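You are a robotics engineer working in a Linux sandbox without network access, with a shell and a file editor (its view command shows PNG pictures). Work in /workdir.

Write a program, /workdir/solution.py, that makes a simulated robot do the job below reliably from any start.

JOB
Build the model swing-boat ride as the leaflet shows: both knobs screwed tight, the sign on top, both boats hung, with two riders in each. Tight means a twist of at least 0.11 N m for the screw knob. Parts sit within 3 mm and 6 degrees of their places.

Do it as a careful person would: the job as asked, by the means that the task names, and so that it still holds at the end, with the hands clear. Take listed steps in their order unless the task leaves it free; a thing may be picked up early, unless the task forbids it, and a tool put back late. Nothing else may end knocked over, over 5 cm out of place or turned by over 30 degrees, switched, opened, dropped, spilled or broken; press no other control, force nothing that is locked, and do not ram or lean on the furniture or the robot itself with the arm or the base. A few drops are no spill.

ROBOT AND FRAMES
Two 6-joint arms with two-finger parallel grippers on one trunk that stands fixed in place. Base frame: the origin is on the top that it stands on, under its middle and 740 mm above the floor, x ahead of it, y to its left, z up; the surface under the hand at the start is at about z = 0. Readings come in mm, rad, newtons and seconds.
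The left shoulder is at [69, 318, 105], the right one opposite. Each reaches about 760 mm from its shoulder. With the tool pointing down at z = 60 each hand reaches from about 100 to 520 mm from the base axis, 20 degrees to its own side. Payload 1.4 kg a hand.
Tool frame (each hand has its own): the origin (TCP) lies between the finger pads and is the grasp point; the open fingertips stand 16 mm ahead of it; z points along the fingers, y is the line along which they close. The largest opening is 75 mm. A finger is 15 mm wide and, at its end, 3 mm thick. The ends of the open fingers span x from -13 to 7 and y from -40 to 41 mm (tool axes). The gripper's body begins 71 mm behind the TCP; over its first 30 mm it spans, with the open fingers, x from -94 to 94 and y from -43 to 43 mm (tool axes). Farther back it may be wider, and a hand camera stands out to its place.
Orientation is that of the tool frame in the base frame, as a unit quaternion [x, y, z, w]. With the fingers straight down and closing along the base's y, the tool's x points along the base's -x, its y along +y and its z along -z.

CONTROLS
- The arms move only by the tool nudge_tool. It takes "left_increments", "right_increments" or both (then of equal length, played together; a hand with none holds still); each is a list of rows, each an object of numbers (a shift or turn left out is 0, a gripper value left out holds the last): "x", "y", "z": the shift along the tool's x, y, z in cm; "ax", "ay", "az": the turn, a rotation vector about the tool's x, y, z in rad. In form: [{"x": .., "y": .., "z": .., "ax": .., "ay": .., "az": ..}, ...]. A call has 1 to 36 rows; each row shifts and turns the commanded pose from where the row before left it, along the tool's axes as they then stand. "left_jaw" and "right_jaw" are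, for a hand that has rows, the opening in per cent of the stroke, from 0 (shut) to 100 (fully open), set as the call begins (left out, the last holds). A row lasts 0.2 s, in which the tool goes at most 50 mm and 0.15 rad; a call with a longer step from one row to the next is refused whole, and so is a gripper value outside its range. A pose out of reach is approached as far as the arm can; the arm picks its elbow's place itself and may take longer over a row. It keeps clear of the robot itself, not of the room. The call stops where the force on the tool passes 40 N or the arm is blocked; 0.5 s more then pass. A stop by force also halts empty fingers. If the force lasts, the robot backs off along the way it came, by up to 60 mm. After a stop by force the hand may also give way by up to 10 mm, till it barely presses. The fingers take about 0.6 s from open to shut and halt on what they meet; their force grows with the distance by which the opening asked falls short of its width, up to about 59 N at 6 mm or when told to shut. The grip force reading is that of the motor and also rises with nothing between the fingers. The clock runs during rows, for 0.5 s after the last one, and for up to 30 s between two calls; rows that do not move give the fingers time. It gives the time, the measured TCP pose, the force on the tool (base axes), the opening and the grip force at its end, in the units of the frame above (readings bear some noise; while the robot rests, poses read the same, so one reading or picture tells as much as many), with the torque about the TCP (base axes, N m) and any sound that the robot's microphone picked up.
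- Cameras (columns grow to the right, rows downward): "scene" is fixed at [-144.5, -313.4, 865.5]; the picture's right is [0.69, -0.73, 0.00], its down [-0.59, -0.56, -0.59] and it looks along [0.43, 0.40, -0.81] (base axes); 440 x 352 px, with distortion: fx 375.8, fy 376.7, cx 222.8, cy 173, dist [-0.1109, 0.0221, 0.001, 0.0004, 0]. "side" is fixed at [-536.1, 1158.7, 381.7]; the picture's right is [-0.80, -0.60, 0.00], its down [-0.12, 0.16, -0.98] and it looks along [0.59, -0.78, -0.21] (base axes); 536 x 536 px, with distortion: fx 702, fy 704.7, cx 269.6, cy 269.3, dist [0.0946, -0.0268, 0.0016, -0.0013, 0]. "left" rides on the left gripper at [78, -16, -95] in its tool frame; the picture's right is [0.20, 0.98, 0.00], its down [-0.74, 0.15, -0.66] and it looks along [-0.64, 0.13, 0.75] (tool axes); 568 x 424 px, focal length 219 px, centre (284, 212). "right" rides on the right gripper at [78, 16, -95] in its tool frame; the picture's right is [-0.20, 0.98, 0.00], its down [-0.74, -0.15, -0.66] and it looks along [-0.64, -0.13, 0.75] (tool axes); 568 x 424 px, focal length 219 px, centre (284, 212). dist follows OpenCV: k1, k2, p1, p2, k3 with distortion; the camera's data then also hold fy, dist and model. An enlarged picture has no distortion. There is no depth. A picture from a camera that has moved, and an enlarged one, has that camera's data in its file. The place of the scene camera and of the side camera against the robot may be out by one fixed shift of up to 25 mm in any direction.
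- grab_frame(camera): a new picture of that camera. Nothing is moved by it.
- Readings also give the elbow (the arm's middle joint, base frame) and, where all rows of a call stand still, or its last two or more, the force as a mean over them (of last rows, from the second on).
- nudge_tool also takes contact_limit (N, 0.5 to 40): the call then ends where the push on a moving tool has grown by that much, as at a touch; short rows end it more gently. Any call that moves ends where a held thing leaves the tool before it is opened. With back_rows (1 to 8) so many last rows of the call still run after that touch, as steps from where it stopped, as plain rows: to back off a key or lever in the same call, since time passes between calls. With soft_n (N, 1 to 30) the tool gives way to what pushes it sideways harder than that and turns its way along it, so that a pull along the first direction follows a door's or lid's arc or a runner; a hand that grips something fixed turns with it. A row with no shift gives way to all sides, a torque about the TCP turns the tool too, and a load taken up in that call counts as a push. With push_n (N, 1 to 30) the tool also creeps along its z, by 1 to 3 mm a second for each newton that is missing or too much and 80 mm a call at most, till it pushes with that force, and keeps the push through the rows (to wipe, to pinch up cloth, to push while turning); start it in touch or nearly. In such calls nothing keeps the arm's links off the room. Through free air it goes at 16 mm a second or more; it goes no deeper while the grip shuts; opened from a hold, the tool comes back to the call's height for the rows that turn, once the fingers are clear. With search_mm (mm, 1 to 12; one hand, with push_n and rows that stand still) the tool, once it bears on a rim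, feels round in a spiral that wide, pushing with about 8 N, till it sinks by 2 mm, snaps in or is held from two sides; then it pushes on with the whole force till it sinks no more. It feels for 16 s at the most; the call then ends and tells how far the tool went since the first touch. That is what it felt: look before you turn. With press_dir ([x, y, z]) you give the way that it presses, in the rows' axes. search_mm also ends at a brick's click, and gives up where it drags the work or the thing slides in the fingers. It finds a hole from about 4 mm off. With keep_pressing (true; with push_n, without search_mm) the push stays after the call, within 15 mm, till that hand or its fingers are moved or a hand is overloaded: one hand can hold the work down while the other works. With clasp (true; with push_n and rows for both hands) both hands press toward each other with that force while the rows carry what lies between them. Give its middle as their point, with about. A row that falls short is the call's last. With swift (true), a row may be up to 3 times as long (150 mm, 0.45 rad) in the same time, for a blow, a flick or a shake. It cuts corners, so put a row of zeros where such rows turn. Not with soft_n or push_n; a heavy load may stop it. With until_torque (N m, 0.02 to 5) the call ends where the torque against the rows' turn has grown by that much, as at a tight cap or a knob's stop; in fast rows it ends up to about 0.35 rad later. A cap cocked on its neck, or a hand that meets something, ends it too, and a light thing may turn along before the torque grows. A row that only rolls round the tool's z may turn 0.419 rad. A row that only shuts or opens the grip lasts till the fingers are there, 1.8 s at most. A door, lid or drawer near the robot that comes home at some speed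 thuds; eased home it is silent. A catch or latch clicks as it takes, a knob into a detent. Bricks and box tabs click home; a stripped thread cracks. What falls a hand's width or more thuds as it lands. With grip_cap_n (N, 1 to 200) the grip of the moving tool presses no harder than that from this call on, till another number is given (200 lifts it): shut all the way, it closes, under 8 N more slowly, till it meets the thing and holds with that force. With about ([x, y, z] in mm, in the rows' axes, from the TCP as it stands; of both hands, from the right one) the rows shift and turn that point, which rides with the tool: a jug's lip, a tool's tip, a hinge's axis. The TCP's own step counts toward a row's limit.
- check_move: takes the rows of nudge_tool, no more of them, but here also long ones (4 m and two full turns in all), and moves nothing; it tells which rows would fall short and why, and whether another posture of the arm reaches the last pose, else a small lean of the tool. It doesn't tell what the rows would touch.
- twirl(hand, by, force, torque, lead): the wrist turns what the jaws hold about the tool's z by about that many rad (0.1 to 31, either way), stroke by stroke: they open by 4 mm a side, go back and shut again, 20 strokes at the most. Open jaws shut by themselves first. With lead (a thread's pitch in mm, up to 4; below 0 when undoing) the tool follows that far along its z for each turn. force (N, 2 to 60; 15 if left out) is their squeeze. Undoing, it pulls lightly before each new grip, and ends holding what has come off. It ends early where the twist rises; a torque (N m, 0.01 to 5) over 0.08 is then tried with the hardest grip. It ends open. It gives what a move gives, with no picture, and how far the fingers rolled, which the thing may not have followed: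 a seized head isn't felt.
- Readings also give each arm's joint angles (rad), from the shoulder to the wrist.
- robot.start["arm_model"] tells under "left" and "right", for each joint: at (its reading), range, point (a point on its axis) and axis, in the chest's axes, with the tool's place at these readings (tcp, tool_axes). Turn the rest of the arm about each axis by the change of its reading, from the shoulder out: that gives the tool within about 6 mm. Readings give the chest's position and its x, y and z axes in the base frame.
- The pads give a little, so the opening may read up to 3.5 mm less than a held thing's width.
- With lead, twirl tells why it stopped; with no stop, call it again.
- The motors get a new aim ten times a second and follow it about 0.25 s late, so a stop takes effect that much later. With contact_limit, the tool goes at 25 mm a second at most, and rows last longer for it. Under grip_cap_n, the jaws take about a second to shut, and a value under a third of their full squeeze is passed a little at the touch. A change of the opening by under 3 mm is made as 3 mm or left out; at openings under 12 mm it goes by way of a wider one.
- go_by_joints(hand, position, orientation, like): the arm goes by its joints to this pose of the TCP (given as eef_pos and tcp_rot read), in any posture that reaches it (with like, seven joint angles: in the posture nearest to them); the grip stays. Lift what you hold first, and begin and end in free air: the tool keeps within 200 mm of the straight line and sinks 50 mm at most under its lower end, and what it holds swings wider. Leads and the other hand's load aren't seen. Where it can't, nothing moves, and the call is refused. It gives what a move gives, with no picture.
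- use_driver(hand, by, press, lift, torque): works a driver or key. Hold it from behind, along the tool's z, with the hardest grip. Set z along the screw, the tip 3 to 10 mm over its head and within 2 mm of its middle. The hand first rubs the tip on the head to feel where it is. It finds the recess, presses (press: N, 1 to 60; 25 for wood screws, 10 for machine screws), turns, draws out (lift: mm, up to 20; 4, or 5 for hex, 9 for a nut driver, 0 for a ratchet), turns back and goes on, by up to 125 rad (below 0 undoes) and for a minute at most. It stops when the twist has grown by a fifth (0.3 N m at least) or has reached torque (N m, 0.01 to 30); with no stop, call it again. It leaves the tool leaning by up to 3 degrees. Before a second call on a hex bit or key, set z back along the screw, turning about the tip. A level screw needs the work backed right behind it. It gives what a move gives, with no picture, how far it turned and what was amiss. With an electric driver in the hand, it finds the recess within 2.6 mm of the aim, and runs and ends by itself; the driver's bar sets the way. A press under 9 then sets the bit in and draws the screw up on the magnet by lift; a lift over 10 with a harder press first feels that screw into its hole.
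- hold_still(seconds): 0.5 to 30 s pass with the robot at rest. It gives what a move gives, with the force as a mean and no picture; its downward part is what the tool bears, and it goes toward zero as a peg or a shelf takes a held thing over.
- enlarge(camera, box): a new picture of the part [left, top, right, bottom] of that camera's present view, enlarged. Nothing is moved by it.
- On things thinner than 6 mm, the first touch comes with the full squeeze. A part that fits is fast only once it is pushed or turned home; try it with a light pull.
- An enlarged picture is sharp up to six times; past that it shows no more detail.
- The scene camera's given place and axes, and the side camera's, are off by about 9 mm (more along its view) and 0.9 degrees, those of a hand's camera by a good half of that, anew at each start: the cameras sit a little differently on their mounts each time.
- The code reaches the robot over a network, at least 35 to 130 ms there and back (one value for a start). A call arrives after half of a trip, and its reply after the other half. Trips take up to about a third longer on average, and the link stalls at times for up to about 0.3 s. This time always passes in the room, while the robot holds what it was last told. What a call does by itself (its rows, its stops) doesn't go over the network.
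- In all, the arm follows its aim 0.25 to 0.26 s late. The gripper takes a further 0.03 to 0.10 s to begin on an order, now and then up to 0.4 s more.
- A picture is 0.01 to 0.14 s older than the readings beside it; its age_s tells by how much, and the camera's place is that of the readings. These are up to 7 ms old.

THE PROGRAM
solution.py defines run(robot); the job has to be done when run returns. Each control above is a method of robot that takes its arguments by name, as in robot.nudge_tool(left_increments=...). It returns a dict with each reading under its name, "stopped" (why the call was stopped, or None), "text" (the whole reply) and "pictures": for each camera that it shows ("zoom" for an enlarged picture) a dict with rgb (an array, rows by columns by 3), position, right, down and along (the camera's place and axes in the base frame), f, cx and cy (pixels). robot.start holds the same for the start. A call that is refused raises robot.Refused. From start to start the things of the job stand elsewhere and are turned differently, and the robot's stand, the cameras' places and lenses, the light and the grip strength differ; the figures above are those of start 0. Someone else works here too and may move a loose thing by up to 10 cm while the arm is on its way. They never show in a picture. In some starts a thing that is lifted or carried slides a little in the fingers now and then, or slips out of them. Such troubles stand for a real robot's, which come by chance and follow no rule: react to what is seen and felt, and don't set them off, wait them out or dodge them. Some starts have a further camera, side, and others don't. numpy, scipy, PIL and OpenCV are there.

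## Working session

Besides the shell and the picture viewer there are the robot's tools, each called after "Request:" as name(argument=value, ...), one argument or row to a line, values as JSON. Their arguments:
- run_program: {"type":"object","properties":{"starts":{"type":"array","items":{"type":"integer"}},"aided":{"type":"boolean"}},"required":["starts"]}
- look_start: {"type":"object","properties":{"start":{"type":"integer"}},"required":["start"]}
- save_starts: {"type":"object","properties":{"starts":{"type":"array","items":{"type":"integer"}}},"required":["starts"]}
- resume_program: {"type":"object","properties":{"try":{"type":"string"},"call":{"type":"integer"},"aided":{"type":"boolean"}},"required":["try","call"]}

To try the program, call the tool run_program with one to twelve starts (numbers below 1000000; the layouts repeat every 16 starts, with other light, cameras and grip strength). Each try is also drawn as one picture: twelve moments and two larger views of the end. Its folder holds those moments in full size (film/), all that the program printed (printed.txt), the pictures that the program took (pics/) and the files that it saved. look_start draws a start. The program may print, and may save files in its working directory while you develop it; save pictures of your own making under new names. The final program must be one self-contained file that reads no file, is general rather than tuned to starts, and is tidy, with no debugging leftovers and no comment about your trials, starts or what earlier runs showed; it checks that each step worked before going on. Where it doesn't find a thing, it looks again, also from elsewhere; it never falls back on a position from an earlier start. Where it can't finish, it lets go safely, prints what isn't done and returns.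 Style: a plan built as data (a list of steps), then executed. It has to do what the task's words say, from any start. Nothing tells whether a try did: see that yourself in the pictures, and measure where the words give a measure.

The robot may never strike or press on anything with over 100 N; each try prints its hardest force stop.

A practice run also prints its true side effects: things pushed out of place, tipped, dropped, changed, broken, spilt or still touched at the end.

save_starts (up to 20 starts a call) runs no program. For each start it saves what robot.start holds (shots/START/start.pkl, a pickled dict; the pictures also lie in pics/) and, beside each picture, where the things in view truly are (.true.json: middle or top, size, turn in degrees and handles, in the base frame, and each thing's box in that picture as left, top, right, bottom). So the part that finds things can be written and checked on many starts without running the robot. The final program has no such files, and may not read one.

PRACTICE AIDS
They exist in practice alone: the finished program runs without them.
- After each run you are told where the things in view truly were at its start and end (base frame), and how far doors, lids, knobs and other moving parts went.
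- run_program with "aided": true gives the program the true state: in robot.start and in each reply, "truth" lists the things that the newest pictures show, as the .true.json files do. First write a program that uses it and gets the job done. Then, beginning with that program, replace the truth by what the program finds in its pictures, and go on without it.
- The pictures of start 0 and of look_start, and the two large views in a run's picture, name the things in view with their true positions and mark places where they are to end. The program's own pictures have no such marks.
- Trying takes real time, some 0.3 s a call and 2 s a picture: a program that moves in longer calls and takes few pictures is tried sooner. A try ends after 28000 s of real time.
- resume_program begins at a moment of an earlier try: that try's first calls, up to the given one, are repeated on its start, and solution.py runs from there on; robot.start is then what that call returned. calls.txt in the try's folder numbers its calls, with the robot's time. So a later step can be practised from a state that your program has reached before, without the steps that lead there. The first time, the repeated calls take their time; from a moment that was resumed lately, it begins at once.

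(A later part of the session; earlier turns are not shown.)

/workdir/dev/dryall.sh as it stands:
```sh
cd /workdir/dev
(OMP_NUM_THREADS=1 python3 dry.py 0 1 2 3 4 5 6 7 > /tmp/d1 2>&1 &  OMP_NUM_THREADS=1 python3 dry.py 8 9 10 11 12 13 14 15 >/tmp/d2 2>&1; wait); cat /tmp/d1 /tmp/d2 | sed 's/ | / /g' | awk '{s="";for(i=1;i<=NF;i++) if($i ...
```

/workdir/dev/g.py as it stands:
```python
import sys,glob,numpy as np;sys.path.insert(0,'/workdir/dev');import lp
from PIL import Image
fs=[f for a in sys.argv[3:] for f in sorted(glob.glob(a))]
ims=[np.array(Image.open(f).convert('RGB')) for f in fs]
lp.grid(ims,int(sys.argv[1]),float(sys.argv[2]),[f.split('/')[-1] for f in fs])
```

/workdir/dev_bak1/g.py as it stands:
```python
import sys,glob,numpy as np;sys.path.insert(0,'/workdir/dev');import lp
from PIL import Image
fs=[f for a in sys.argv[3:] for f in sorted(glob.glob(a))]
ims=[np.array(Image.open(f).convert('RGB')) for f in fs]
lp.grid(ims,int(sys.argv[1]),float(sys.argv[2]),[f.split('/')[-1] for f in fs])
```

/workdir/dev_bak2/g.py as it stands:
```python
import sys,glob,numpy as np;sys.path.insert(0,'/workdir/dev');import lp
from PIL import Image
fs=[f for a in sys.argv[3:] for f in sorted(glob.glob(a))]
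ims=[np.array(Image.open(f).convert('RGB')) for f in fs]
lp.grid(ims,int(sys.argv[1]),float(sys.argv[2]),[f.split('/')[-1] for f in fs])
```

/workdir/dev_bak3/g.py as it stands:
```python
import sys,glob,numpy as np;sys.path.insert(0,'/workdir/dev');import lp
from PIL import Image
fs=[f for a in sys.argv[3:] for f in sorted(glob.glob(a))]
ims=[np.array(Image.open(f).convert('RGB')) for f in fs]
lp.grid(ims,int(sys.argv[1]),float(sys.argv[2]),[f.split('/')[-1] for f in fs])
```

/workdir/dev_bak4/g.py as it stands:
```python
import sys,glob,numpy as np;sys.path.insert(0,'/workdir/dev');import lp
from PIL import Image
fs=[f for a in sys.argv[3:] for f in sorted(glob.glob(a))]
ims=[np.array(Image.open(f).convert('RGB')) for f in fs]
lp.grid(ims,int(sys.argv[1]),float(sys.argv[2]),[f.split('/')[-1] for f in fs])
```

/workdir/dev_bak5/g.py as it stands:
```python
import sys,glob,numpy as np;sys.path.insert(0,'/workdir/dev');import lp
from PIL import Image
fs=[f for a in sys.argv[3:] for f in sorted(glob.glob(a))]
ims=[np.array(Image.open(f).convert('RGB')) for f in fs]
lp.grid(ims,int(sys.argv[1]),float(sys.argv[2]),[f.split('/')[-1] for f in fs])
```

```bash
cd /workdir/dev && cat p9a_build.py p5_track.py
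```

```text
# ---------------------------------------------------------------- fitting the parts

class Fitter(Handler):
    """Each routine begins with the part held over its place and ends with the fingers open round it."""

    def offset(self, thing, place, point=(0, 0, 0)):
        """How far a point of a thing is from where it belongs, in the place's axes."""
        return apply(inverse(place()) @ thing.pose, point) - point

    def best_ways(self, arm, liking, poses):
        """Sorts ways by how well they are liked and by the room that these poses of the held thing leave the hand."""
        space = self.space(arm, [arm.held])
        merits = {way: space.merit([T @ inverse(arm.held.local) for T in poses(way)], [arm.width] * 2, 0.4) for way in liking}
        return sorted((way for way in liking if merits[way] is not None), key=lambda way: -merits[way] - liking[way])

    def tuck(self, arm, place, half, depth, tilt, roll):
        """Feeds a tenon into its slot: a tilted corner finds the slot's walls, then the part is set upright."""
        def at(along, across, height, part=1.0, way=None):
            u, w = np.array(way or best)[:, None] * half[2]
            corner = half[0] * u + half[1] * w - depth * Z
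            leaning = turn(np.cross(Z, u * tilt + w * roll) * np.radians(part))
            return place() @ pose(corner + along * u + across * w + (depth + height) * Z, leaning) @ shift(*-corner)

        thing, (length, width) = arm.held, half[2]
        corners = dict.fromkeys(itertools.product(SIDES, SIDES), 0)
        best, *_ = self.best_ways(arm, corners, lambda way: [at(-5, -3, 4, way=way), at(3, 2.5, -4.5, way=way)]) or corners
        corner = half[0] * best[0] * length + half[1] * best[1] * width - depth * Z
        sunk = lambda: depth - self.offset(thing, place, corner)[2]
        overshoot = lambda: abs(self.offset(thing, place, corner) @ width)
        for dip in (2.0, 2.8, 1.2, 3.4, 2.2, 1.5):
            self.carry(arm, at(-5, -3, 4))
            self.watch(place()[:3, 3], half[0] + 22, 0.3)
            self.settle(arm, at(-5, -3, 2.5), corner, (1.3, 1.3, 0.6))
            self.lean_to(arm, at(-5, -3, -dip), at(-3, 3.5, -dip - 0.5), at(3, 2.5, -4.5), pace=1.5)
            if sunk() > 1 + overshoot() / 2:
                self.lean_to(arm, at(3, 0.5, -5, 0), at(2, 0, -9, 0))
                if sunk() < 6.5 and overshoot() < 3.5:
                    self.stir(arm, at(1.5, 0, -9, 0), 0.5, 1.5, 1.8)
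            if sunk() > 5.5:
                self.lean_to(arm, place())
                self.stir(arm, place(), 1.5, 1, 1)
                self.watch(place()[:3, 3], half[0] + 22, 1)
                if self.offset(thing, place)[2] < 2.5:
                    return self.let_go(arm, self.base, place(), spread(1, 1, 1.5, 1, 1, 1))
            self.glide(arm, shift(z=max(0.0, sunk()) + 4) @ arm.pose, 3, False)
        raise Setback(f"the {thing.kind} does not go into its slot")

    def fit_frame(self, arm, place, _):
        self.tuck(arm, place, (30, 6, (Y, X)), TENON_DEPTH, 6, 7)

    def fit_sign(self, arm, place, _):
        self.tuck(arm, place, (12, 3, (X, Y)), TAB_DEPTH, 9, 9)

    def fit_beam(self, arm, place, base):
        """Lowers the beam's two holes over the frames' studs."""
        at = lambda height: place() @ shift(z=height)
        height = lambda: self.offset(arm.held, place)[2]
        for _ in range(6):
            self.carry(arm, at(26))
            self.watch(place()[:3, 3], 110, 0.3)
            self.settle(arm, at(23.5), np.zeros(3), (0.8, 1.2, 0.3))
            self.lean_to(arm, at(16), pace=1.5)
            if height() > 18.3:
                self.stir(arm, at(16), 0, 2, 1)
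            if height() < 18.3:
                self.lean_to(arm, at(0))
                self.stir(arm, at(0), 1.5, 1, 0.5)
                self.watch(place()[:3, 3], 110, 1)
                if height() < 2.5:
                    return self.let_go(arm, base, place(), spread(1, 1, 1.5, 1, 1, 1))
            self.glide(arm, shift(z=26 - height()) @ arm.pose, 3, False)
        raise Setback("the beam does not go over the studs")

    def fit_knob(self, arm, place, base):
        """Sets the knob on its stud, where the thread takes it up."""
        at = lambda height: place() @ shift(z=height)
        knob = arm.held
        for _ in range(8):
            self.carry(arm, at(12))
            self.watch(place()[:3, 3] + 10 * Z, 28)
            self.settle(arm, at(11), np.zeros(3), (0.4, 1, 5), 8)
            self.lean_to(arm, at(8), pace=1)
            self.stir(arm, at(7.5), 2.5, 0.8, 0)
            self.watch(place()[:3, 3] + 10 * Z, 28, 0.2)
            height = self.offset(knob, place)[2]
            if height < 7.6:
                return self.let_go(arm, base, at(height), spread(0.5, 0.5, 0.5, 0.3, 0.3))
        raise Setback("the knob does not take the thread")

    def fit_boat(self, arm, place, base):
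        """Brings the hook in over the bar from behind and lowers it between the collars."""
        for behind, above, pace in ((28, 17, 10), (0, 16, 5)):
            self.carry(arm, place() @ shift(0, behind, above), pace)
            self.watch(apply(place(), PIVOT * Z), 45)
            self.settle(arm, place() @ shift(0, behind, above), PIVOT * Z, (1.5, 2, 2))
        self.hang(arm, place)

    def hang(self, arm, place):
        self.settle(arm, place() @ shift(z=4), PIVOT * Z, (0.7, 1.5, 1.5))
        self.lean_to(arm, place() @ shift(z=-0.7))
        self.watch(apply(place(), PIVOT * Z), 45, 0.3)
        boat = arm.held
        self.let_go(arm, self.base, place() @ shift(self.offset(boat, place, PIVOT * Z)[0]), spread(1, 0.5, 0.5, 0, 0.5, 1))
        self.swung(boat)

    def swung(self, boat, amount=1.0):
        boat.loosen(spread(0.3, 0.1, 0.1, 3, 0.7, 1) * amount, boat.pose @ shift(z=PIVOT))

    def fit_rider(self, arm, place, boat):
        """Slips the tilted rider's low edge into the seat and sets it upright; the hanging boat follows."""
        def at(way, ahead, height, part=1.0):
            leaning = spin(Z, way[0]) @ shift(ahead, 0, SEAT_DEPTH + height) @ spin(Y, way[1] * part)
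            return place() @ leaning @ shift(-RIDER_RADIUS) @ spin(Z, -way[0])

        rider, seat = arm.held, lambda: apply(place(), SEAT_DEPTH * Z)
        outward = unit((place()[:3, 3] - boat.pose[:3, 3]) * [1, 1, 0])
        liking = {(azimuth, tilt): tilt / 12 + 0.5 * outward @ (place() @ spin(Z, azimuth))[:3, 0]
                  for azimuth in range(0, 360, 20) for tilt in (11, 14, 17)}
        ways = self.best_ways(arm, liking, lambda way: [at(way, 4, 5), at(way, 10, -3.5)])
        for way, dip in zip(ways, (1.5, 1.5, 2.3, 0.8, 1.5)):
            self.carry(arm, at(way, 4.5, 5), 10)
            self.post([arm.pose, at(way, 9.5, -7, 0) @ inverse(rider.local)], seat(), 15)
            self.swung(boat)
            self.watch(seat(), 30)
            self.settle(arm, at(way, 4.5, 2.2), apply(spin(Z, way[0]), RIDER_RADIUS * X), (0.6, 0.8, 5), 6)
            self.lean_to(arm, at(way, 5, -dip), at(way, 10, -dip - 2), pace=1.5)
            self.lean_to(arm, at(way, 10, -4.5, 0.5), at(way, 9.5, -7, 0), pace=1.5)
            for shaken in (0.3, 1):
                self.swung(boat, 2)
                self.watch(seat(), 30, shaken)
                off = self.offset(rider, place)
                if off[2] < SEAT_DEPTH - 4.2 and np.linalg.norm(off[:2]) < 2.3:
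                    self.let_go(arm, boat, place(), spread(0.7, 0.7, 3, 1.5, 1.5))
                    return self.swung(boat, 2)
            self.glide(arm, shift(z=SEAT_DEPTH - off[2] + 5) @ arm.pose, 3, False)
            rider.loosen(SLID * 0.6, arm.pose)
        raise Setback("the rider does not go into its seat")


class Screwing:
    """Turns a knob down its stud stroke by stroke, with a grip so light that it slips once the knob is seated.

    A firm grip then turns it on till the base begins to follow on the table, which takes some 0.24 N m,
    or till the soft wrist lags so far behind its aim that the twist is as great.
    """
    LIGHT_GRIP, STEP, LAG_LIMIT = 15, 5, 1.9

    def __init__(self, hands, arm, knob, place):
        self.hands, self.arm, self.knob, self.place = hands, arm, knob, place
        self.grip, self.first, self.last = self.widest_sweep()
        self.angle = self.first

    def widest_sweep(self):
        """The grip that can turn the knob the farthest at a time, with the first and last angle of a stroke."""
        place, (hold,), sweeps = self.place(), HOLDS["knob"], []
        ends = self.hands.ends(self.arm, self.knob, [place, place @ shift(z=hold.hover)])
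        for azimuth, tilt in ends:
            keys = [((azimuth - turned) % 360, tilt) for turned in range(0, 131, 10)]
            merits = [ends[key] for key in itertools.takewhile(ends.__contains__, keys)]
            sweeps.append((len(merits) + min(merits) + np.mean(merits) - abs(tilt - 15) / 15, azimuth, tilt, len(merits) - 1))
        _, azimuth, tilt, steps = max(sweeps, default=(0, 0, 0, 0))
        if steps < 3:
            raise Setback("the hand has no room to turn the knob")
        return Grip(hold, 0, tilt), azimuth, azimuth - 10 * steps

    @property
    def height(self):
        return apply(inverse(self.place()), self.knob.pose[:3, 3])[2]

    def at(self, angle, up=0.0):
        return self.place() @ shift(z=self.height + up) @ spin(Z, angle) @ self.grip.pose

    def sweep(self, end, gripping):
        """Turns the hand about the knob's axis; gives how far (degrees) it stays behind."""
        angles = np.linspace(self.angle, end, int(abs(end - self.angle) / 13) + 2)[1:]
        up = gap(self.at(self.angle), self.arm.pose)[2] - 2 if gripping else 0
        postures = [self.arm.joints_near(self.at(angle, up)) for angle in angles]
        self.angle = end
        self.hands.follow(self.arm, postures, 26, not gripping)
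        return np.degrees(gap(self.at(end), self.arm.pose)[5])

    def aim(self, up=0.0):
        """Sees how high the knob stands, and centres the open fingers on it."""
        hands, arm = self.hands, self.arm
        self.knob.put(hands.base, self.place() @ shift(z=self.height), spread(0.4, 0.4, 0.4, 0.3, 0.3))
        hands.base.loosen(STANDING * 0.5)
        hands.look([arm], self.place()[:3, 3] + 10 * Z, 28)
        if np.linalg.norm(gap(arm.pose, self.at(self.angle, up))[:3]) > 1.5:
            hands.glide(arm, self.at(self.angle, up))

    def facing(self):
        """Sees how the base is turned (rad)."""
        self.hands.base.loosen(spread(1, 1, 0.05, 0.02, 0.02, 3), self.place())
        self.hands.study([self.hands.view(arm) for arm in self.hands.arms])
        return np.radians(heading(self.place()))

    @contextlib.contextmanager
    def stroke(self, force):
        """Within this, the fingers hold the knob at the beginning of a stroke."""
        hands, arm = self.hands, self.arm
        if self.angle != self.first:
            self.sweep(self.first, False)
        self.aim()
        try:
            hands.jaw(arm, 0, force)
            if arm.width < self.grip.width - 4:
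                raise Setback("the knob is not on its stud")
            yield
        finally:
            hands.send(arm, [arm.q])
            hands.jaw(arm, self.grip.release)

    def resists(self):
        """Turns in short steps; tells whether the knob is tight before the stroke ends."""
        lags, facing = [0, 0], self.facing()
        while self.angle > self.last:
            lags = lags[-2:] + [self.sweep(self.angle - self.STEP, True)]
            before, facing = facing, self.facing()
            if np.median(lags) > self.LAG_LIMIT or np.degrees(wrap(before - facing)) > 0.4 * self.STEP:
                return True
        return False

    def run(self):
        hands, arm, hover = self.hands, self.arm, self.grip.hover
        poses = [self.at(angle, up) for angle in range(self.last, self.first + 1, 10) for up in (0, hover)]
        hands.make_way(arm, poses)
        hands.jaw(arm, self.grip.release)
        hands.travel(arm, self.at(self.angle, hover))
        hands.post(poses, self.place()[:3, 3], 60)
        hands.check(arm, hands.base, hands.base.pose)
        for up in (hover / 2, 0):
            self.aim(up)
        for _ in range(0, int(360 * self.height / PITCH), self.first - self.last):
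            with self.stroke(self.LIGHT_GRIP):
                self.sweep(self.last, True)
        if self.height > 2:
            raise Setback("the knob does not go down its thread")
        for _ in range(0, 720, self.first - self.last):
            with self.stroke(FULL_GRIP):
                if self.resists():
                    break
        else:
            raise Setback("the knob does not get tight")
        self.knob.put(hands.base, self.place(), spread(0.3, 0.3, 0.15, 0.2, 0.2))
        hands.glide(arm, self.at(self.angle, hover))


# ---------------------------------------------------------------- what the robot believes

def adjoint(T):
    """Takes a small shift and turn in T's own axes to the same motion in the outer frame."""
    A = np.zeros((6, 6))
    A[:3, :3] = A[3:, 3:] = T[:3, :3]
    A[:3, 3:] = np.cross(T[:3, 3], T[:3, :3].T).T
    return A


def spread(x=0.0, y=0.0, z=0.0, about_x=0.0, about_y=0.0, about_z=0.0):
    """Standard deviations of a pose, given in mm and degrees."""
    return np.r_[x, y, z, np.radians([about_x, about_y, about_z])]


class Body:
    """Something that rides on a parent (or the table); its pose's error is six entries of the world's state."""

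    def __init__(self, world, kind, shape, parent, local, doubt):
        self.world, self.kind, self.shape, self.parent, self.local = world, kind, shape, parent, local
        self.slots, self.found, self.sightings = world.grow(doubt), True, 0
        world.bodies.append(self)

    @property
    def pose(self):
        own = self.local @ small(self.world.state[self.slots])
        return own if self.parent is None else self.parent.pose @ own

    def motions(self):
        """How each entry of the state moves this body."""
        G = np.zeros((6, len(self.world.state))) if self.parent is None else self.parent.motions()
        G[:, self.slots] += adjoint(self.pose)
        return G

    def loosen(self, doubt, frame=None):
        """Adds doubt, given in the axes of a frame (the body's own if left out)."""
        A = np.diag(doubt) if frame is None else adjoint(inverse(self.pose) @ frame) * doubt
        self.world.doubt[self.slots, self.slots] += A @ A.T

    def put(self, parent, T, doubt, frame=None):
        """From now on the body rides on this parent; it stands at T."""
        self.parent, self.local = parent, T if parent is None else inverse(parent.pose) @ T
        self.world.doubt[self.slots, :] = self.world.doubt[:, self.slots] = 0
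        self.loosen(doubt, frame)

    def carrier(self):
        """The arm that this body moves with, if any."""
        return self.parent and self.parent.carrier()


class World:
    """Poses of all things and the errors of both arms, kept in one Kalman filter."""

    def __init__(self):
        self.state, self.doubt, self.bodies = np.zeros(0), np.zeros((0, 0)), []

    def grow(self, doubt):
        slots = slice(len(self.state), len(self.state) + len(doubt))
        self.state, self.doubt = np.r_[self.state, np.zeros(len(doubt))], np.pad(self.doubt, (0, len(doubt)))
        self.doubt[slots, slots] = np.diag(np.square(doubt))
        return slots

    def save(self):
        return self.state.copy(), self.doubt.copy(), [(body.parent, body.local, body.found) for body in self.bodies]

    def restore(self, saved):
        self.state, self.doubt = saved[0].copy(), saved[1].copy()
        for body, standing in zip(self.bodies, saved[2]):
            body.parent, body.local, body.found = standing

    def scene(self, camera):
        view = inverse(camera)
        return [(body.shape, view @ body.pose) for body in self.bodies if body.shape and body.found]

    def levers(self, picture, body, points, normals):
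        """Edge points in the picture, and how far each moves along its normal for a small motion of the body."""
        C, points = picture.camera.pose, apply(body.pose, points)
        seen = apply(inverse(C), points)
        push = np.c_[normals, -np.sum(normals * seen[:, :2], 1) / seen[:, 2]] * picture.f / seen[:, 2:] @ C[:3, :3].T
        return picture.project(seen), np.c_[push, np.cross(points, push)], picture.f / seen[:, 2]

    def anchor(self, picture, body, T, blur):
        """Moves the state so that the body shows in the picture as one at T now would, within the blur (mm)."""
        corners = np.repeat(list(itertools.product(*zip(body.shape.low, body.shape.high))), 2, axis=0)
        normals, prior = np.tile(np.eye(2), (8, 1)), self.state.copy()
        wanted = picture.project(apply(inverse(picture.camera.pose) @ T, corners))
        for _ in range(3):
            pixels, levers, scale = self.levers(picture, body, corners, normals)
            H = levers @ (body.motions() - picture.camera.motions())
            gain = self.doubt @ H.T @ np.linalg.inv(H @ self.doubt @ H.T + np.diag((2 * blur * scale) ** 2))
            self.state = prior + gain @ (np.sum((wanted - pixels) * normals, 1) + H @ (self.state - prior))
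        self.doubt = self.doubt - gain @ H @ self.doubt

    def fit(self, pictures, bodies):
        """Moves the state till the bodies' outlines lie on the pictures' edges; gives each body's match."""
        prior, doubt, match = self.state.copy(), self.doubt, {}
        reaches, outlines = {}, {}
        for stage in range(7):
            scenes = {picture: self.scene(picture.camera.pose) for picture in pictures}
            sightings, last = [], stage > 0
            for picture, body in itertools.product(pictures, bodies):
                key = picture, body
                if reaches.get(key, np.inf) > 7:
                    outlines[key] = outline(picture, body.shape, inverse(picture.camera.pose) @ body.pose, scenes[picture])
                index, normals = outlines[key]
                if len(index) < 8:
                    reaches[key] = 8 if stage < 2 else 0
                    continue
                G = body.motions() - picture.camera.motions()
                pixels, levers, scale = self.levers(picture, body, body.shape.points[index], normals)
                wander = np.sqrt(np.percentile(np.sum(levers @ (G @ doubt @ G.T) * levers, 1), 80))
                reach = int(np.clip(max(3 * wander + 1, 0.4 * reaches.get(key, 0)), 3, 45))
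                reaches[key], last = reach, last and reach <= max(4, 0.8 * scale.mean())
                if reach > 1.2 * body.shape.radius * scale.mean():
                    continue
                colours = np.array([solid.colour for solid in body.shape.solids])[body.shape.owner[index]]
                offsets, clear = find_edges(picture, pixels, normals, colours, body.shape.rim[index], reach)
                noise = np.hypot(max(0.4, reach / 7), 0.2 * scale)
                weight = clear * (clear > 0.25) * min(1, 30 / len(index)) / noise ** 2
                sightings.append((picture, body, index, normals, pixels + offsets[:, None] * normals, weight, noise, clear))
            for _ in range(3):
                information, pull, match = np.zeros_like(doubt), np.zeros_like(prior), {}
                for picture, body, index, normals, edges, weight, noise, clear in sightings:
                    G = body.motions() - picture.camera.motions()
                    pixels, levers, scale = self.levers(picture, body, body.shape.points[index], normals)
                    miss = np.sum((edges - pixels) * normals, 1)
                    trust = weight / (1 + (miss / (2 * noise)) ** 2)
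                    swelling = trust / (trust.sum() + 1 / (0.3 ** 2 + (0.2 * scale.mean()) ** 2))
                    weighted = (levers - swelling @ levers).T * trust
                    information += G.T @ (weighted @ levers) @ G
                    pull += G.T @ (weighted @ miss)
                    close = (clear > 0.25) & (abs(miss) < np.maximum(1.2, 0.7 * scale))
                    match[body] = np.add(match.get(body, (0, 0)), (close.sum(), len(close)))
                doubt = np.linalg.solve(np.eye(len(prior)) + self.doubt @ information, self.doubt)
                self.state = prior + doubt @ (pull + information @ (self.state - prior))
            if last:
                break
        self.doubt = (doubt + doubt.T) / 2
        for body in self.bodies:
            body.local = body.local @ small(self.state[body.slots])
            self.state[body.slots] = 0
        return {body: good / count for body, (good, count) in match.items()}
```

```bash
cd /workdir/dev && time bash dryall.sh
```

```text
 0 (305, 35) (287, 48) moved 19 13 sw120t40 sw100t40 Lboa/t40 Lboa/t65 Lrid/t0 Lrid/t-5 Lrid/t-5 Rrid/t0 Lrid/t-10 512 43
 1 (216, 17) (224, 44) moved 10 25 sw110t35 sw70t35 Lboa/t40 Lboa/t35 Lrid/t0 Lrid/t-5 Lrid/t0 Lrid/t-10 486 36
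 2 (355, 40) (296, 48) moved 73 1 sw120t45 sw100t35 Lboa/t65 Rboa/t20 Lboa/t50 Lrid/t-5 Lrid/t-15 Rrid/t0 Lrid/t0 Rrid/t0 Lrid/t-5 574 38
 3 (293, 25) (278, 48) moved 16 21 sw120t40 sw90t30 Lboa/t40 Lboa/t65 Lrid/t0 Lrid/t-5 Lrid/t-5 Lrid/t-15 492 35
 4 (254, 29) (268, 48) moved 16 21 sw120t40 sw90t30 Lboa/t40 Lboa/t60 Lrid/t0 Lrid/t-5 Lrid/t-5 Lrid/t-15 483 33
 5 (239, 0) (272, 47) moved 35 45 sw120t40 sw90t30 Lboa/t35 Lboa/t40 Lrid/t0 Lrid/t-5 Lrid/t0 Lrid/t-10 479 34
 6 (245, 17) (271, 48) moved 28 29 sw120t40 sw90t30 Lboa/t50 Rboa/t20 Lboa/t40 Lrid/t0 Lrid/t-5 Lrid/t-15 Rrid/t0 Lrid/t-10 548 34
 7 (248, 25) (264, 48) moved 17 21 sw120t40 sw90t30 Lboa/t40 Lboa/t45 Lrid/t0 Lrid/t-5 Lrid/t0 Lrid/t-10 479 31
 8 (208, 35) (259, 46) moved 64 21 sw120t40 sw90t40 Lboa/t35 Lboa/t60 Lrid/t0 Lrid/t-5 Lrid/t-5 Lrid/t-10 481 38
 9 (265, 34) (275, 47) moved 10 13 sw120t40 sw90t30 Lboa/t45 Lboa/t65 Lrid/t0 Lrid/t-5 Lrid/t-5 Rrid/t0 Lrid/t-10 516 36
 10 (266, 23) (267, 48) moved 15 21 sw120t40 sw90t30 Lboa/t40 Lboa/t40 Lrid/t0 Lrid/t-5 Lrid/t0 Lrid/t-5 479 32
 11 (266, 7) (272, 46) moved 11 41 sw110t35 sw90t30 Lboa/t35 Lboa/t40 Lrid/t0 Lrid/t-5 Lrid/t0 Lrid/t-10 485 31
 12 (314, 25) (281, 48) moved 34 21 sw120t40 sw90t30 Lboa/t50 Rboa/t20 Lboa/t20 Lrid/t0 Lrid/t-5 Lrid/t-10 Rrid/t0 Lrid/t-5 556 36
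 13 (228, -2) (250, 45) moved 24 49 sw110t35 sw80t30 Lboa/t35 Lboa/t45 Lrid/t0 Lrid/t-5 Lrid/t0 Lrid/t-10 479 33
 14 (291, 29) (283, 47) moved 8 17 sw120t45 sw90t25 Lboa/t35 Lboa/t60 Lrid/t0 Lrid/t-5 Lrid/t-5 Lrid/t-10 483 34
 15 (304, 73) (287, 47) moved 18 -27 sw120t45 sw90t25 Lboa/t65 Rboa/t20 Lboa/t55 Lrid/t-5 Rrid/t0 Lrid/t-5 Rrid/t0 Lrid/t0 Rrid/t0 Lrid/t-5 604 42
real	4m45.195s
user	9m21.646s
sys	0m0.521s
```

```bash
cd /workdir && ls | head -80; ls tries 2>/dev/null | tail -30; cat dev/devrun.py; cat dev/x18.py; cat dev/devlib.py | head -80
```

```text
__pycache__
dev
dev_bak1
dev_bak2
dev_bak3
dev_bak4
dev_bak5
pics
runs
shots
solution.py
start0

def true_rel(B,thing):
    """truth of the nearest thing of this kind in the true base's frame"""
    name=next(k for k,v in NAMES.items() if v[0]==thing.kind);tr=B.robot.truth or []
    bs=[t for t in tr if t['name']=='ride base']
    if not bs: return ''
    Bt=shift(*bs[0]['centre'][:2])@spin(Z,bs[0]['yaw'])
    if abs(wrap(np.radians(heading(Bt)-heading(B.base.pose))))>1.6: Bt=Bt@spin(Z,180)
    want=apply(inverse(B.base.pose)@thing.pose,thing.shape.middle)
    c=[(apply(inverse(Bt),t['centre']),t) for t in tr if t['name']==name]
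    if not c: return ''
    p,t=min(c,key=lambda x:np.linalg.norm(x[0]-want));return f"true-est {(p-want).round(1)} tilt {t.get('tilt')}"
class Dev(Builder):
    SNAP=True
    def study(s,pictures,extra=()):
        m=super().study(pictures,extra);s.m=m;h=s.left.held or s.right.held
        s.last=pictures;s.last_scene=[s.world.scene(p.camera.pose) for p in pictures]
        if s.SNAP and len(pictures)>=1: snap(s,None,'l')
        note('   ',s.robot.n,' '.join(f'{b.kind[:3]}{"*"*(b is h)}{v*100:.0f}' for b,v in m.items() if b.kind!='finger'),true_rel(s,h) if h and h is not s.base else '')
        s.last=s.last_scene=None
        return m
    def regain(s,arm):
        try: super().regain(arm)
        finally: print('   regain at',s.robot.n,true_rel(s,arm.held));note('  REGAIN',s.robot.n,true_rel(s,arm.held))
    def offset(s,thing,place,point=(0,0,0)):
        o=super().offset(thing,place,point);note('      off',s.robot.n,o.round(1));return o
    def best_ways(s,*a):
        w=super().best_ways(*a);note('  ways',len(w),w[:5]);return w
    def grasp(s,arm,thing,grip):
        note('  grasp',s.robot.n,arm.name,thing.kind,thing.pose[:3,3].round(),grip.azimuth,grip.tilt,grip.width);super().grasp(arm,thing,grip);note('  width',arm.width)
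    def accept(s,thing,place,way):
        try: super().accept(thing,place,way)
        finally: note('  accept',s.robot.n,round(s.m.get(thing,0),2),true_rel(s,thing))
    def centre(s,st):
        try: super().centre(st)
        finally: note('  centre',s.robot.n,true_rel(s,s.fitted[st.name]))
    def execute(s,plan):
        for k,st in enumerate(plan):
            note('STEP',st.name,s.robot.n,round(time.time()-T0));left=super().execute([st])
            if left: return plan[k:]
            s.done=getattr(s,'done',0)+1;s.m=None;checkpoint(s,str(s.done))
        return []
    def recover(s,keep): print('   recover at',s.robot.n);note('  RECOVER',s.robot.n);super().recover(keep)
T0=time.time()
def go(B,upto=99):
    left=B.execute(PLAN[getattr(B,'done',0):upto])
    B.finish();B.robot.grab_frame(camera='scene')
    print('LEFT' if left else 'DONE',left and left[0].name,B.robot.n,'calls',round(time.time()-T0),'s')
def run(robot):
    S=Spy(robot);B=Dev(S);go(B)


# ================= dev
import pickle,sys,types,os,time
np.set_printoptions(precision=2,suppress=True,linewidth=200)
NAMES={'ride base':('base',0),'a-frame':('frame',20),'cross beam':('beam',34),'swing boat':('boat',20),'rider doll':('rider',20),'ride sign':('sign',20),'screw knob':('knob',20),'frame board':('board',0),'boat board':('board',0)}
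class Spy:
    Refused=None;log=None
    def __init__(s,r,n=0): s.r=r;s.n=n;s.start=r.start;s.Refused=r.Refused;s.truth=r.start.get('truth');s.last=s.start0=r.start
    def __getattr__(s,k):
        f=getattr(s.r,k)
        def g(**kw):
            s.n+=1;r=f(**kw)
            if s.log is not None: s.log.append((k,kw,r))
            if r.get('truth'): s.truth=r['truth']
            if 'time' in r: s.last=r
            for key in r:
                if 'sound' in key or 'reach' in key or 'heard' in key: print('   #',s.n,key,r[key])
            if r.get('stopped'): print('   #',s.n,'STOPPED',r['stopped'])
            return r
        return g
def _mod():
    m=sys.modules.get(__name__) or types.ModuleType(__name__)
    for k,v in list(globals().items()):
        if isinstance(v,type) and v.__module__==__name__: setattr(m,k,v)
    sys.modules[__name__]=m
def checkpoint(B,tag):
    _mod();r=B.robot;B.robot=None;last=getattr(B,'last',None);B.last=None;B.last_scene=None
    pickle.dump((B,r.n),open(f'ck_{r.n}_{tag}.pkl','wb'));B.robot=r;B.last=last
def restore(robot,path):
    _mod();B,n=pickle.load(open(path,'rb'));B.robot=Spy(robot,n);B.__class__=Dev
    return B
def overlay(pic,scene,scale=1):
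    im=(pic.rgb*255).clip(0,255).astype(np.uint8).copy()
    for sh,T in scene:
        P=apply(T,sh.points[outline(pic,sh,T,scene,300)[0]])
        for q in pic.project(P): cv2.circle(im,tuple((q*16).round().clip(-1e6,1e6).astype(int).tolist()),10,(0,255,255) if sh.solids[0].colour!='green' else (255,0,255),-1,cv2.LINE_AA,4)
    return im
def snap(B,arm,tag,pictures=None):
    for k,p in enumerate(B.last): cv2.imwrite(f'd{B.robot.n:04d}_{k}_{tag}.jpg',overlay(p,B.last_scene[k])[...,::-1],[1,70])
def fmt(e): return f'{e[:3]} {np.degrees(e[3:])}'
def mt(m): return ' '.join(f'{b.kind}:{v:.2f}' for b,v in m.items())
def truth(B,name): return [(t['centre'],t.get('yaw'),t.get('tilt')) for t in B.robot.truth if t['name']==name]
def true_things(st):
    tr={t['name']:t for t in st};T=lambda t:shift(*t['centre'][:2])@spin(Z,t['yaw']);FB,BB=T(tr['frame board']),T(tr['boat board'])
    L=[('board',FB),('board',BB),('base',T(tr['ride base']))]+[('frame',FB@shift(x,75,20)) for x in(70,-30)]+[('knob',FB@shift(x,-40,20)) for x in(70,-30)]+[('beam',FB@shift(0,-110,34))]
    return L+[('boat',BB@shift(x,70,20)) for x in(-70,30)]+[('rider',BB@shift(x,-100,20)) for x in(-85,-30,25,80)]+[('sign',BB@shift(0,-35,20))]
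def aligned(B,TT):
    if not B.things('base'): return TT
    P=B.things('base')[0].pose;T=[T for k,T in TT if k=='base'][0]
    if abs(wrap(np.radians(heading(P)-heading(T))))>1.6: P=P@spin(Z,180)
    return [(k,P@inverse(T)@x) for k,x in TT]
def err(kind,P,TT):
    T=min((T for k,T in TT if k==kind),key=lambda T:np.linalg.norm(T[:3,3]-P[:3,3]));a=heading(P)-heading(T)
    return '(%d,%d)'%(round(np.linalg.norm(T[:3,3]-P[:3,3])),0 if kind in('knob','rider') else round((a+180)%360-180 if kind=='boat' else (a+90)%180-90))
def note(*a): open('notes.txt','a').write(' '.join(map(str,a))+'\n')
def rel(thing,G): return fmt(gap(np.eye(4),inverse(G)@thing.pose))
def peek(B,arm,point,radius,tag):
    B.last=[B.zoom(arm.name,point,radius)];B.last_scene=[B.world.scene(arm.camera.pose)];snap(B,arm,tag)
def side(B,point,half=45,cam='side'):
    d=B.robot.start0['pictures'][cam];p=apply(inverse(camera_pose(d)),point);c=p[:2]/p[2]*d['f']+[d['cx'],d['cy']]
    r=B.robot.enlarge(camera=cam,box=[int(v) for v in np.r_[c-half,c+half]]);cv2.imwrite(f'd{B.robot.n:04d}_1_{cam}.jpg',r['pictures']['zoom']['rgb'][...,::-1])
```

```bash
cd /workdir && ls runs | tail -40; ls runs/053* | head -30; ls runs/053*/* | head -40
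```

```text
043_start5
044_start5
045_start2
046_start1
046_start12
046_start13
046_start2
047_start2
048_start0
048_start15
048_start3
048_start4
048_start6
048_start7
048_start8
048_start9
049_start4
050_start4
051_start101
051_start106
051_start107
051_start110
051_start117
051_start122
051_start126
051_start7
052_start4
053_start209
053_start210
053_start211
053_start212
053_start213
053_start214
053_start216
053_start218
053_start219
053_start220
053_start221
053_start223
054_start4
runs/053_start209:
calls.txt
ck_1015_17.pkl
ck_1020_18.pkl
ck_1025_19.pkl
ck_110_4.pkl
ck_148_5.pkl
ck_184_6.pkl
ck_224_7.pkl
ck_2_1.pkl
ck_374_8.pkl
ck_410_9.pkl
ck_49_2.pkl
ck_68_3.pkl
ck_699_10.pkl
ck_750_11.pkl
ck_792_12.pkl
ck_835_13.pkl
ck_879_14.pkl
ck_924_15.pkl
ck_970_16.pkl
d0007_0_l.jpg
d0010_0_l.jpg
d0013_0_l.jpg
d0016_0_l.jpg
d0019_0_l.jpg
d0022_0_l.jpg
d0025_0_l.jpg
d0028_0_l.jpg
d0031_0_l.jpg
runs/053_start209/calls.txt
runs/053_start209/ck_1015_17.pkl
runs/053_start209/ck_1020_18.pkl
runs/053_start209/ck_1025_19.pkl
runs/053_start209/ck_110_4.pkl
runs/053_start209/ck_148_5.pkl
runs/053_start209/ck_184_6.pkl
runs/053_start209/ck_224_7.pkl
runs/053_start209/ck_2_1.pkl
runs/053_start209/ck_374_8.pkl
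runs/053_start209/ck_410_9.pkl
runs/053_start209/ck_49_2.pkl
runs/053_start209/ck_68_3.pkl
runs/053_start209/ck_699_10.pkl
runs/053_start209/ck_750_11.pkl
runs/053_start209/ck_792_12.pkl
runs/053_start209/ck_835_13.pkl
runs/053_start209/ck_879_14.pkl
runs/053_start209/ck_924_15.pkl
runs/053_start209/ck_970_16.pkl
runs/053_start209/d0007_0_l.jpg
runs/053_start209/d0010_0_l.jpg
runs/053_start209/d0013_0_l.jpg
runs/053_start209/d0016_0_l.jpg
runs/053_start209/d0019_0_l.jpg
runs/053_start209/d0022_0_l.jpg
runs/053_start209/d0025_0_l.jpg
runs/053_start209/d0028_0_l.jpg
runs/053_start209/d0031_0_l.jpg
runs/053_start209/d0034_0_l.jpg
runs/053_start209/d0037_0_l.jpg
runs/053_start209/d0040_0_l.jpg
runs/053_start209/d0043_0_l.jpg
runs/053_start209/d0046_0_l.jpg
runs/053_start209/d0049_0_l.jpg
runs/053_start209/d0054_0_l.jpg
runs/053_start209/d0055_0_l.jpg
runs/053_start209/d0057_0_l.jpg
runs/053_start209/d0060_0_l.jpg
runs/053_start209/d0060_1_l.jpg
```

```bash
cd /workdir/runs && for r in 053_start220 051_start107 046_start12; do echo == $r; ls $r | grep -v '^d0\|^d1\|^ck' ; cat $r/printed.txt | cut -c1-250; done; grep -n "grasp\|STEP\|RECOVER\|REGAIN" 053_start220/notes.txt | tail -20
```

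```text
== 053_start220
calls.txt
film
film.png
notes.txt
pics
printed.txt
solution.py
   # 698 STOPPED stopped in row 5 (left hand): the held thing left the tool; the commanded pose is now the measured one
mount right boat: the left arm stopped: stopped in row 5 (left hand): the held thing left the tool; the commanded pose is now the measured one
   recover at 698
mount left boat: no loose boat is found
   recover at 820
mount left boat: no loose boat is found
   recover at 844
mount left boat: no loose boat is found
   recover at 868
mount left boat: no loose boat is found
   recover at 892
mount left boat: no loose boat is found
   recover at 916
LEFT left boat 922 calls 1226 s
== 051_start107
calls.txt
film
film.png
notes.txt
pics
printed.txt
solution.py
   # 840 STOPPED stopped in row 9 (left hand): the held thing left the tool; the commanded pose is now the measured one
mount left boat: the left arm stopped: stopped in row 9 (left hand): the held thing left the tool; the commanded pose is now the measured one
   recover at 840
mount near rider of the left boat: the rider does not go into its seat
   recover at 1175
   # 1176 left hand out of reach, approached as far as the arm can row 9 (row 9: the arm would meet the other arm; short by 3.0 mm and 0.017 rad)
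mount near rider of the left boat: the rider can't be brought to its place as it is held
   recover at 1176
DONE [] 1288 calls 1689 s
== 046_start12
calls.txt
film
film.png
notes.txt
pics
printed.txt
solution.py
   # 824 STOPPED stopped in row 6 (right hand): the held thing left the tool; the commanded pose is now the measured one
left boat: the right arm stopped: stopped in row 6 (right hand): the held thing left the tool; the commanded pose is now the measured one
   recover at 824
DONE [] 1197 calls 1152 s
69:  grasp 151 left beam [214. 412.  34.] 180 20 18
86:STEP right knob 193 372
87:  grasp 193 left knob [293. 352.  20.] 280 25 26
102:STEP right knob 236 420
133:STEP left knob 399 630
134:  grasp 399 left knob [279. 454.  20.] 280 25 26
149:STEP left knob 440 661
184:STEP sign 630 870
185:  grasp 630 left sign [ 286. -164.   20.] 0 40 6
206:STEP right boat 679 922
207:  grasp 679 left boat [392. -92.  20.] 90 50 7.6
214:  RECOVER 698
223:  grasp 724 right boat [ 393. -192.   20.] 90 25 7.6
233:  grasp 750 left boat [160.  20.   0.] 90 25 7.6
249:STEP left boat 796 1040
258:  RECOVER 820
267:  RECOVER 844
276:  RECOVER 868
285:  RECOVER 892
294:  RECOVER 916
```

```bash
cd /workdir/runs && sed -n 205,225p 053_start220/notes.txt | cut -c1-220; sed -n 676,702p 053_start220/calls.txt | cut -c1-260; ls 053_start220/pics | sed -n 1,5p; ls 053_start220/pics | grep -E '^(69|70)'
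```

```text
  accept 679 0.84 true-est [ 1.  -0.2 -0.5] tilt 0
STEP right boat 679 922
  grasp 679 left boat [392. -92.  20.] 90 50 7.6
    685 bas91 boa97 fra85 boa78 boa79 
    686 boa68 
    690 bas93 boa99 fra73 bea100 boa58 boa72 kno12 
    693 boa46 
  width 7.3
    697 bas100 boa97 fra86 bea100 boa*70 boa74 kno59 true-est [-0.7 -0.8 -0.8] tilt 0
  RECOVER 698
    703 boa91 boa85 rid83 
    706 bas87 boa90 boa100 fra84 fra78 bea74 boa82 kno86 rid87 rid74 rid95 rid98 sig74 
    709 bas94 boa96 boa66 fra76 fra72 bea100 boa87 kno67 rid71 rid78 rid44 
    712 bas98 boa93 boa95 fra75 fra90 bea77 boa82 kno83 rid63 sig98 
    715 bas96 boa99 fra77 bea97 kno61 
    718 bas84 boa87 boa96 fra82 bea70 boa73 kno66 rid76 rid73 rid69 rid77 sig89 
    721 bas90 boa96 boa100 fra86 boa71 rid81 rid79 rid71 rid64 
    724 boa100 
  grasp 724 right boat [ 393. -192.   20.] 90 25 7.6
    729 boa93 boa85 
    730 boa80 boa84 
676 1307.5 s nudge_tool
677 1307.6 s grab_frame
678 1307.7 s enlarge
679 1307.8 s enlarge
680 1314.1 s nudge_tool
681 1315.5 s nudge_tool
682 1320.8 s nudge_tool
683 1321.8 s nudge_tool
684 1323.1 s nudge_tool
685 1323.2 s grab_frame
686 1323.4 s enlarge
687 1324.5 s nudge_tool
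688 1325.9 s nudge_tool
689 1326.0 s grab_frame
690 1326.0 s enlarge
691 1327.2 s nudge_tool
692 1328.0 s nudge_tool
693 1328.1 s enlarge
694 1329.2 s nudge_tool
695 1331.6 s nudge_tool
696 1331.7 s grab_frame
697 1331.8 s enlarge
698 1334.6 s nudge_tool
699 1335.6 s nudge_tool
700 1336.6 s nudge_tool
701 1340.2 s nudge_tool
702 1341.5 s nudge_tool
000_left.json
000_left.png
000_right.json
000_right.png
000_scene.json
693_left.json
693_left.png
694_zoom.json
694_zoom.png
696_zoom.json
696_zoom.png
698_left.json
698_left.png
699_zoom.json
699_zoom.png
703_left.json
703_left.png
704_zoom.json
704_zoom.png
709_left.json
709_left.png
```

View /workdir/runs/053_start220/film.png

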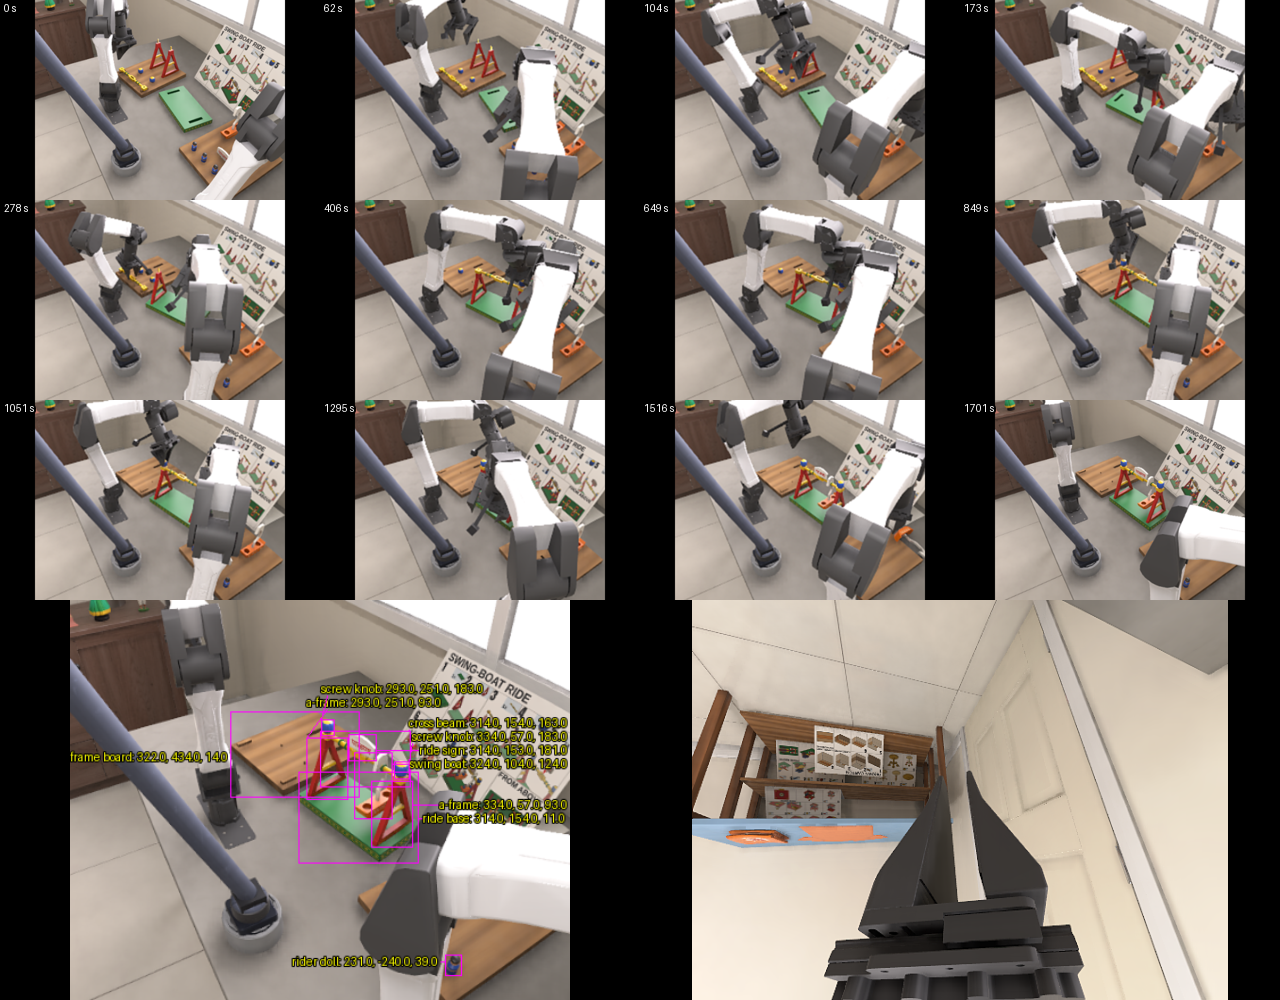

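```bash
cd /workdir/runs/053_start220 && ls d069* d070* ; python3 /workdir/dev/g.py 3 0.75 pics/696_zoom.png pics/698_left.png pics/699_zoom.png pics/703_left.png pics/709_left.png pics/712_*.png 2>&1 | tail -1; ls pics | grep -E '^(70|71|72).*png'
```

```text
d0690_0_l.jpg
d0690_1_l.jpg
d0693_0_l.jpg
d0697_0_l.jpg
d0697_1_l.jpg
d0703_0_l.jpg
d0706_0_l.jpg
d0709_0_l.jpg
703_left.png
704_zoom.png
709_left.png
710_right.png
711_zoom.png
712_zoom.png
714_left.png
715_zoom.png
716_zoom.png
728_left.png
729_zoom.png
```

View /tmp/m.png

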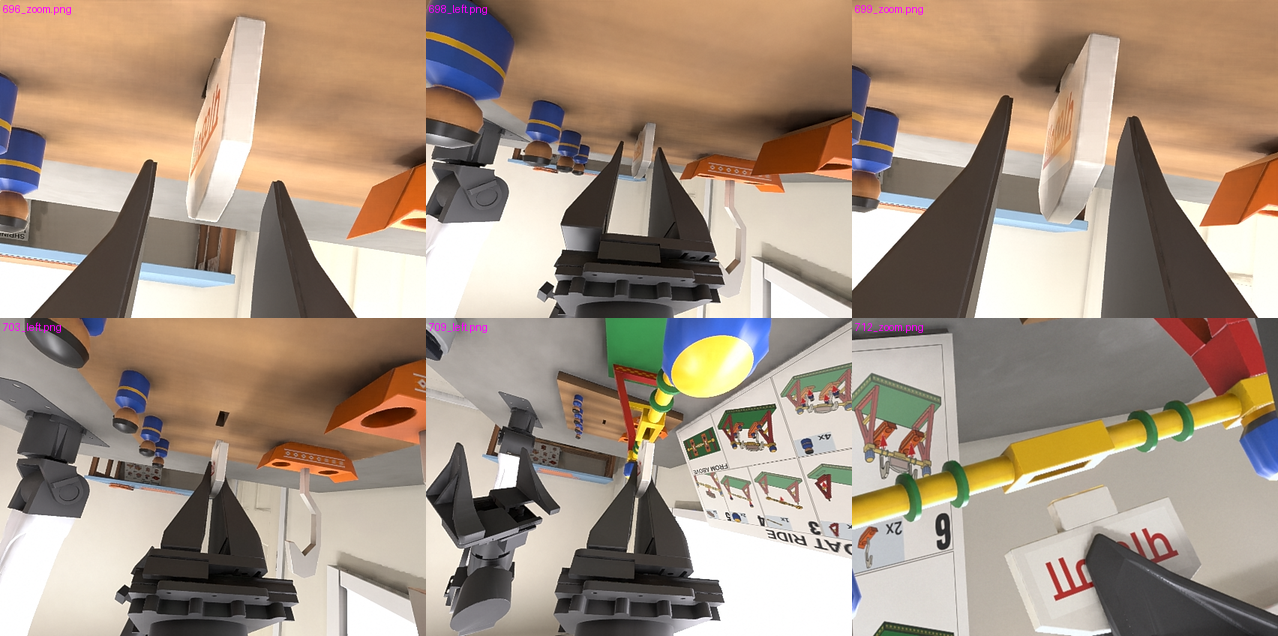

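```bash
cd /workdir/runs/053_start220 && python3 /workdir/dev/g.py 3 0.75 d0690_0_l.jpg d0693_0_l.jpg d0697_0_l.jpg d0697_1_l.jpg d0703_0_l.jpg d0706_0_l.jpg d0709_0_l.jpg d0718_0_l.jpg d0721_0_l.jpg 2>&1 | tail -1
```

```text
(no output)
```

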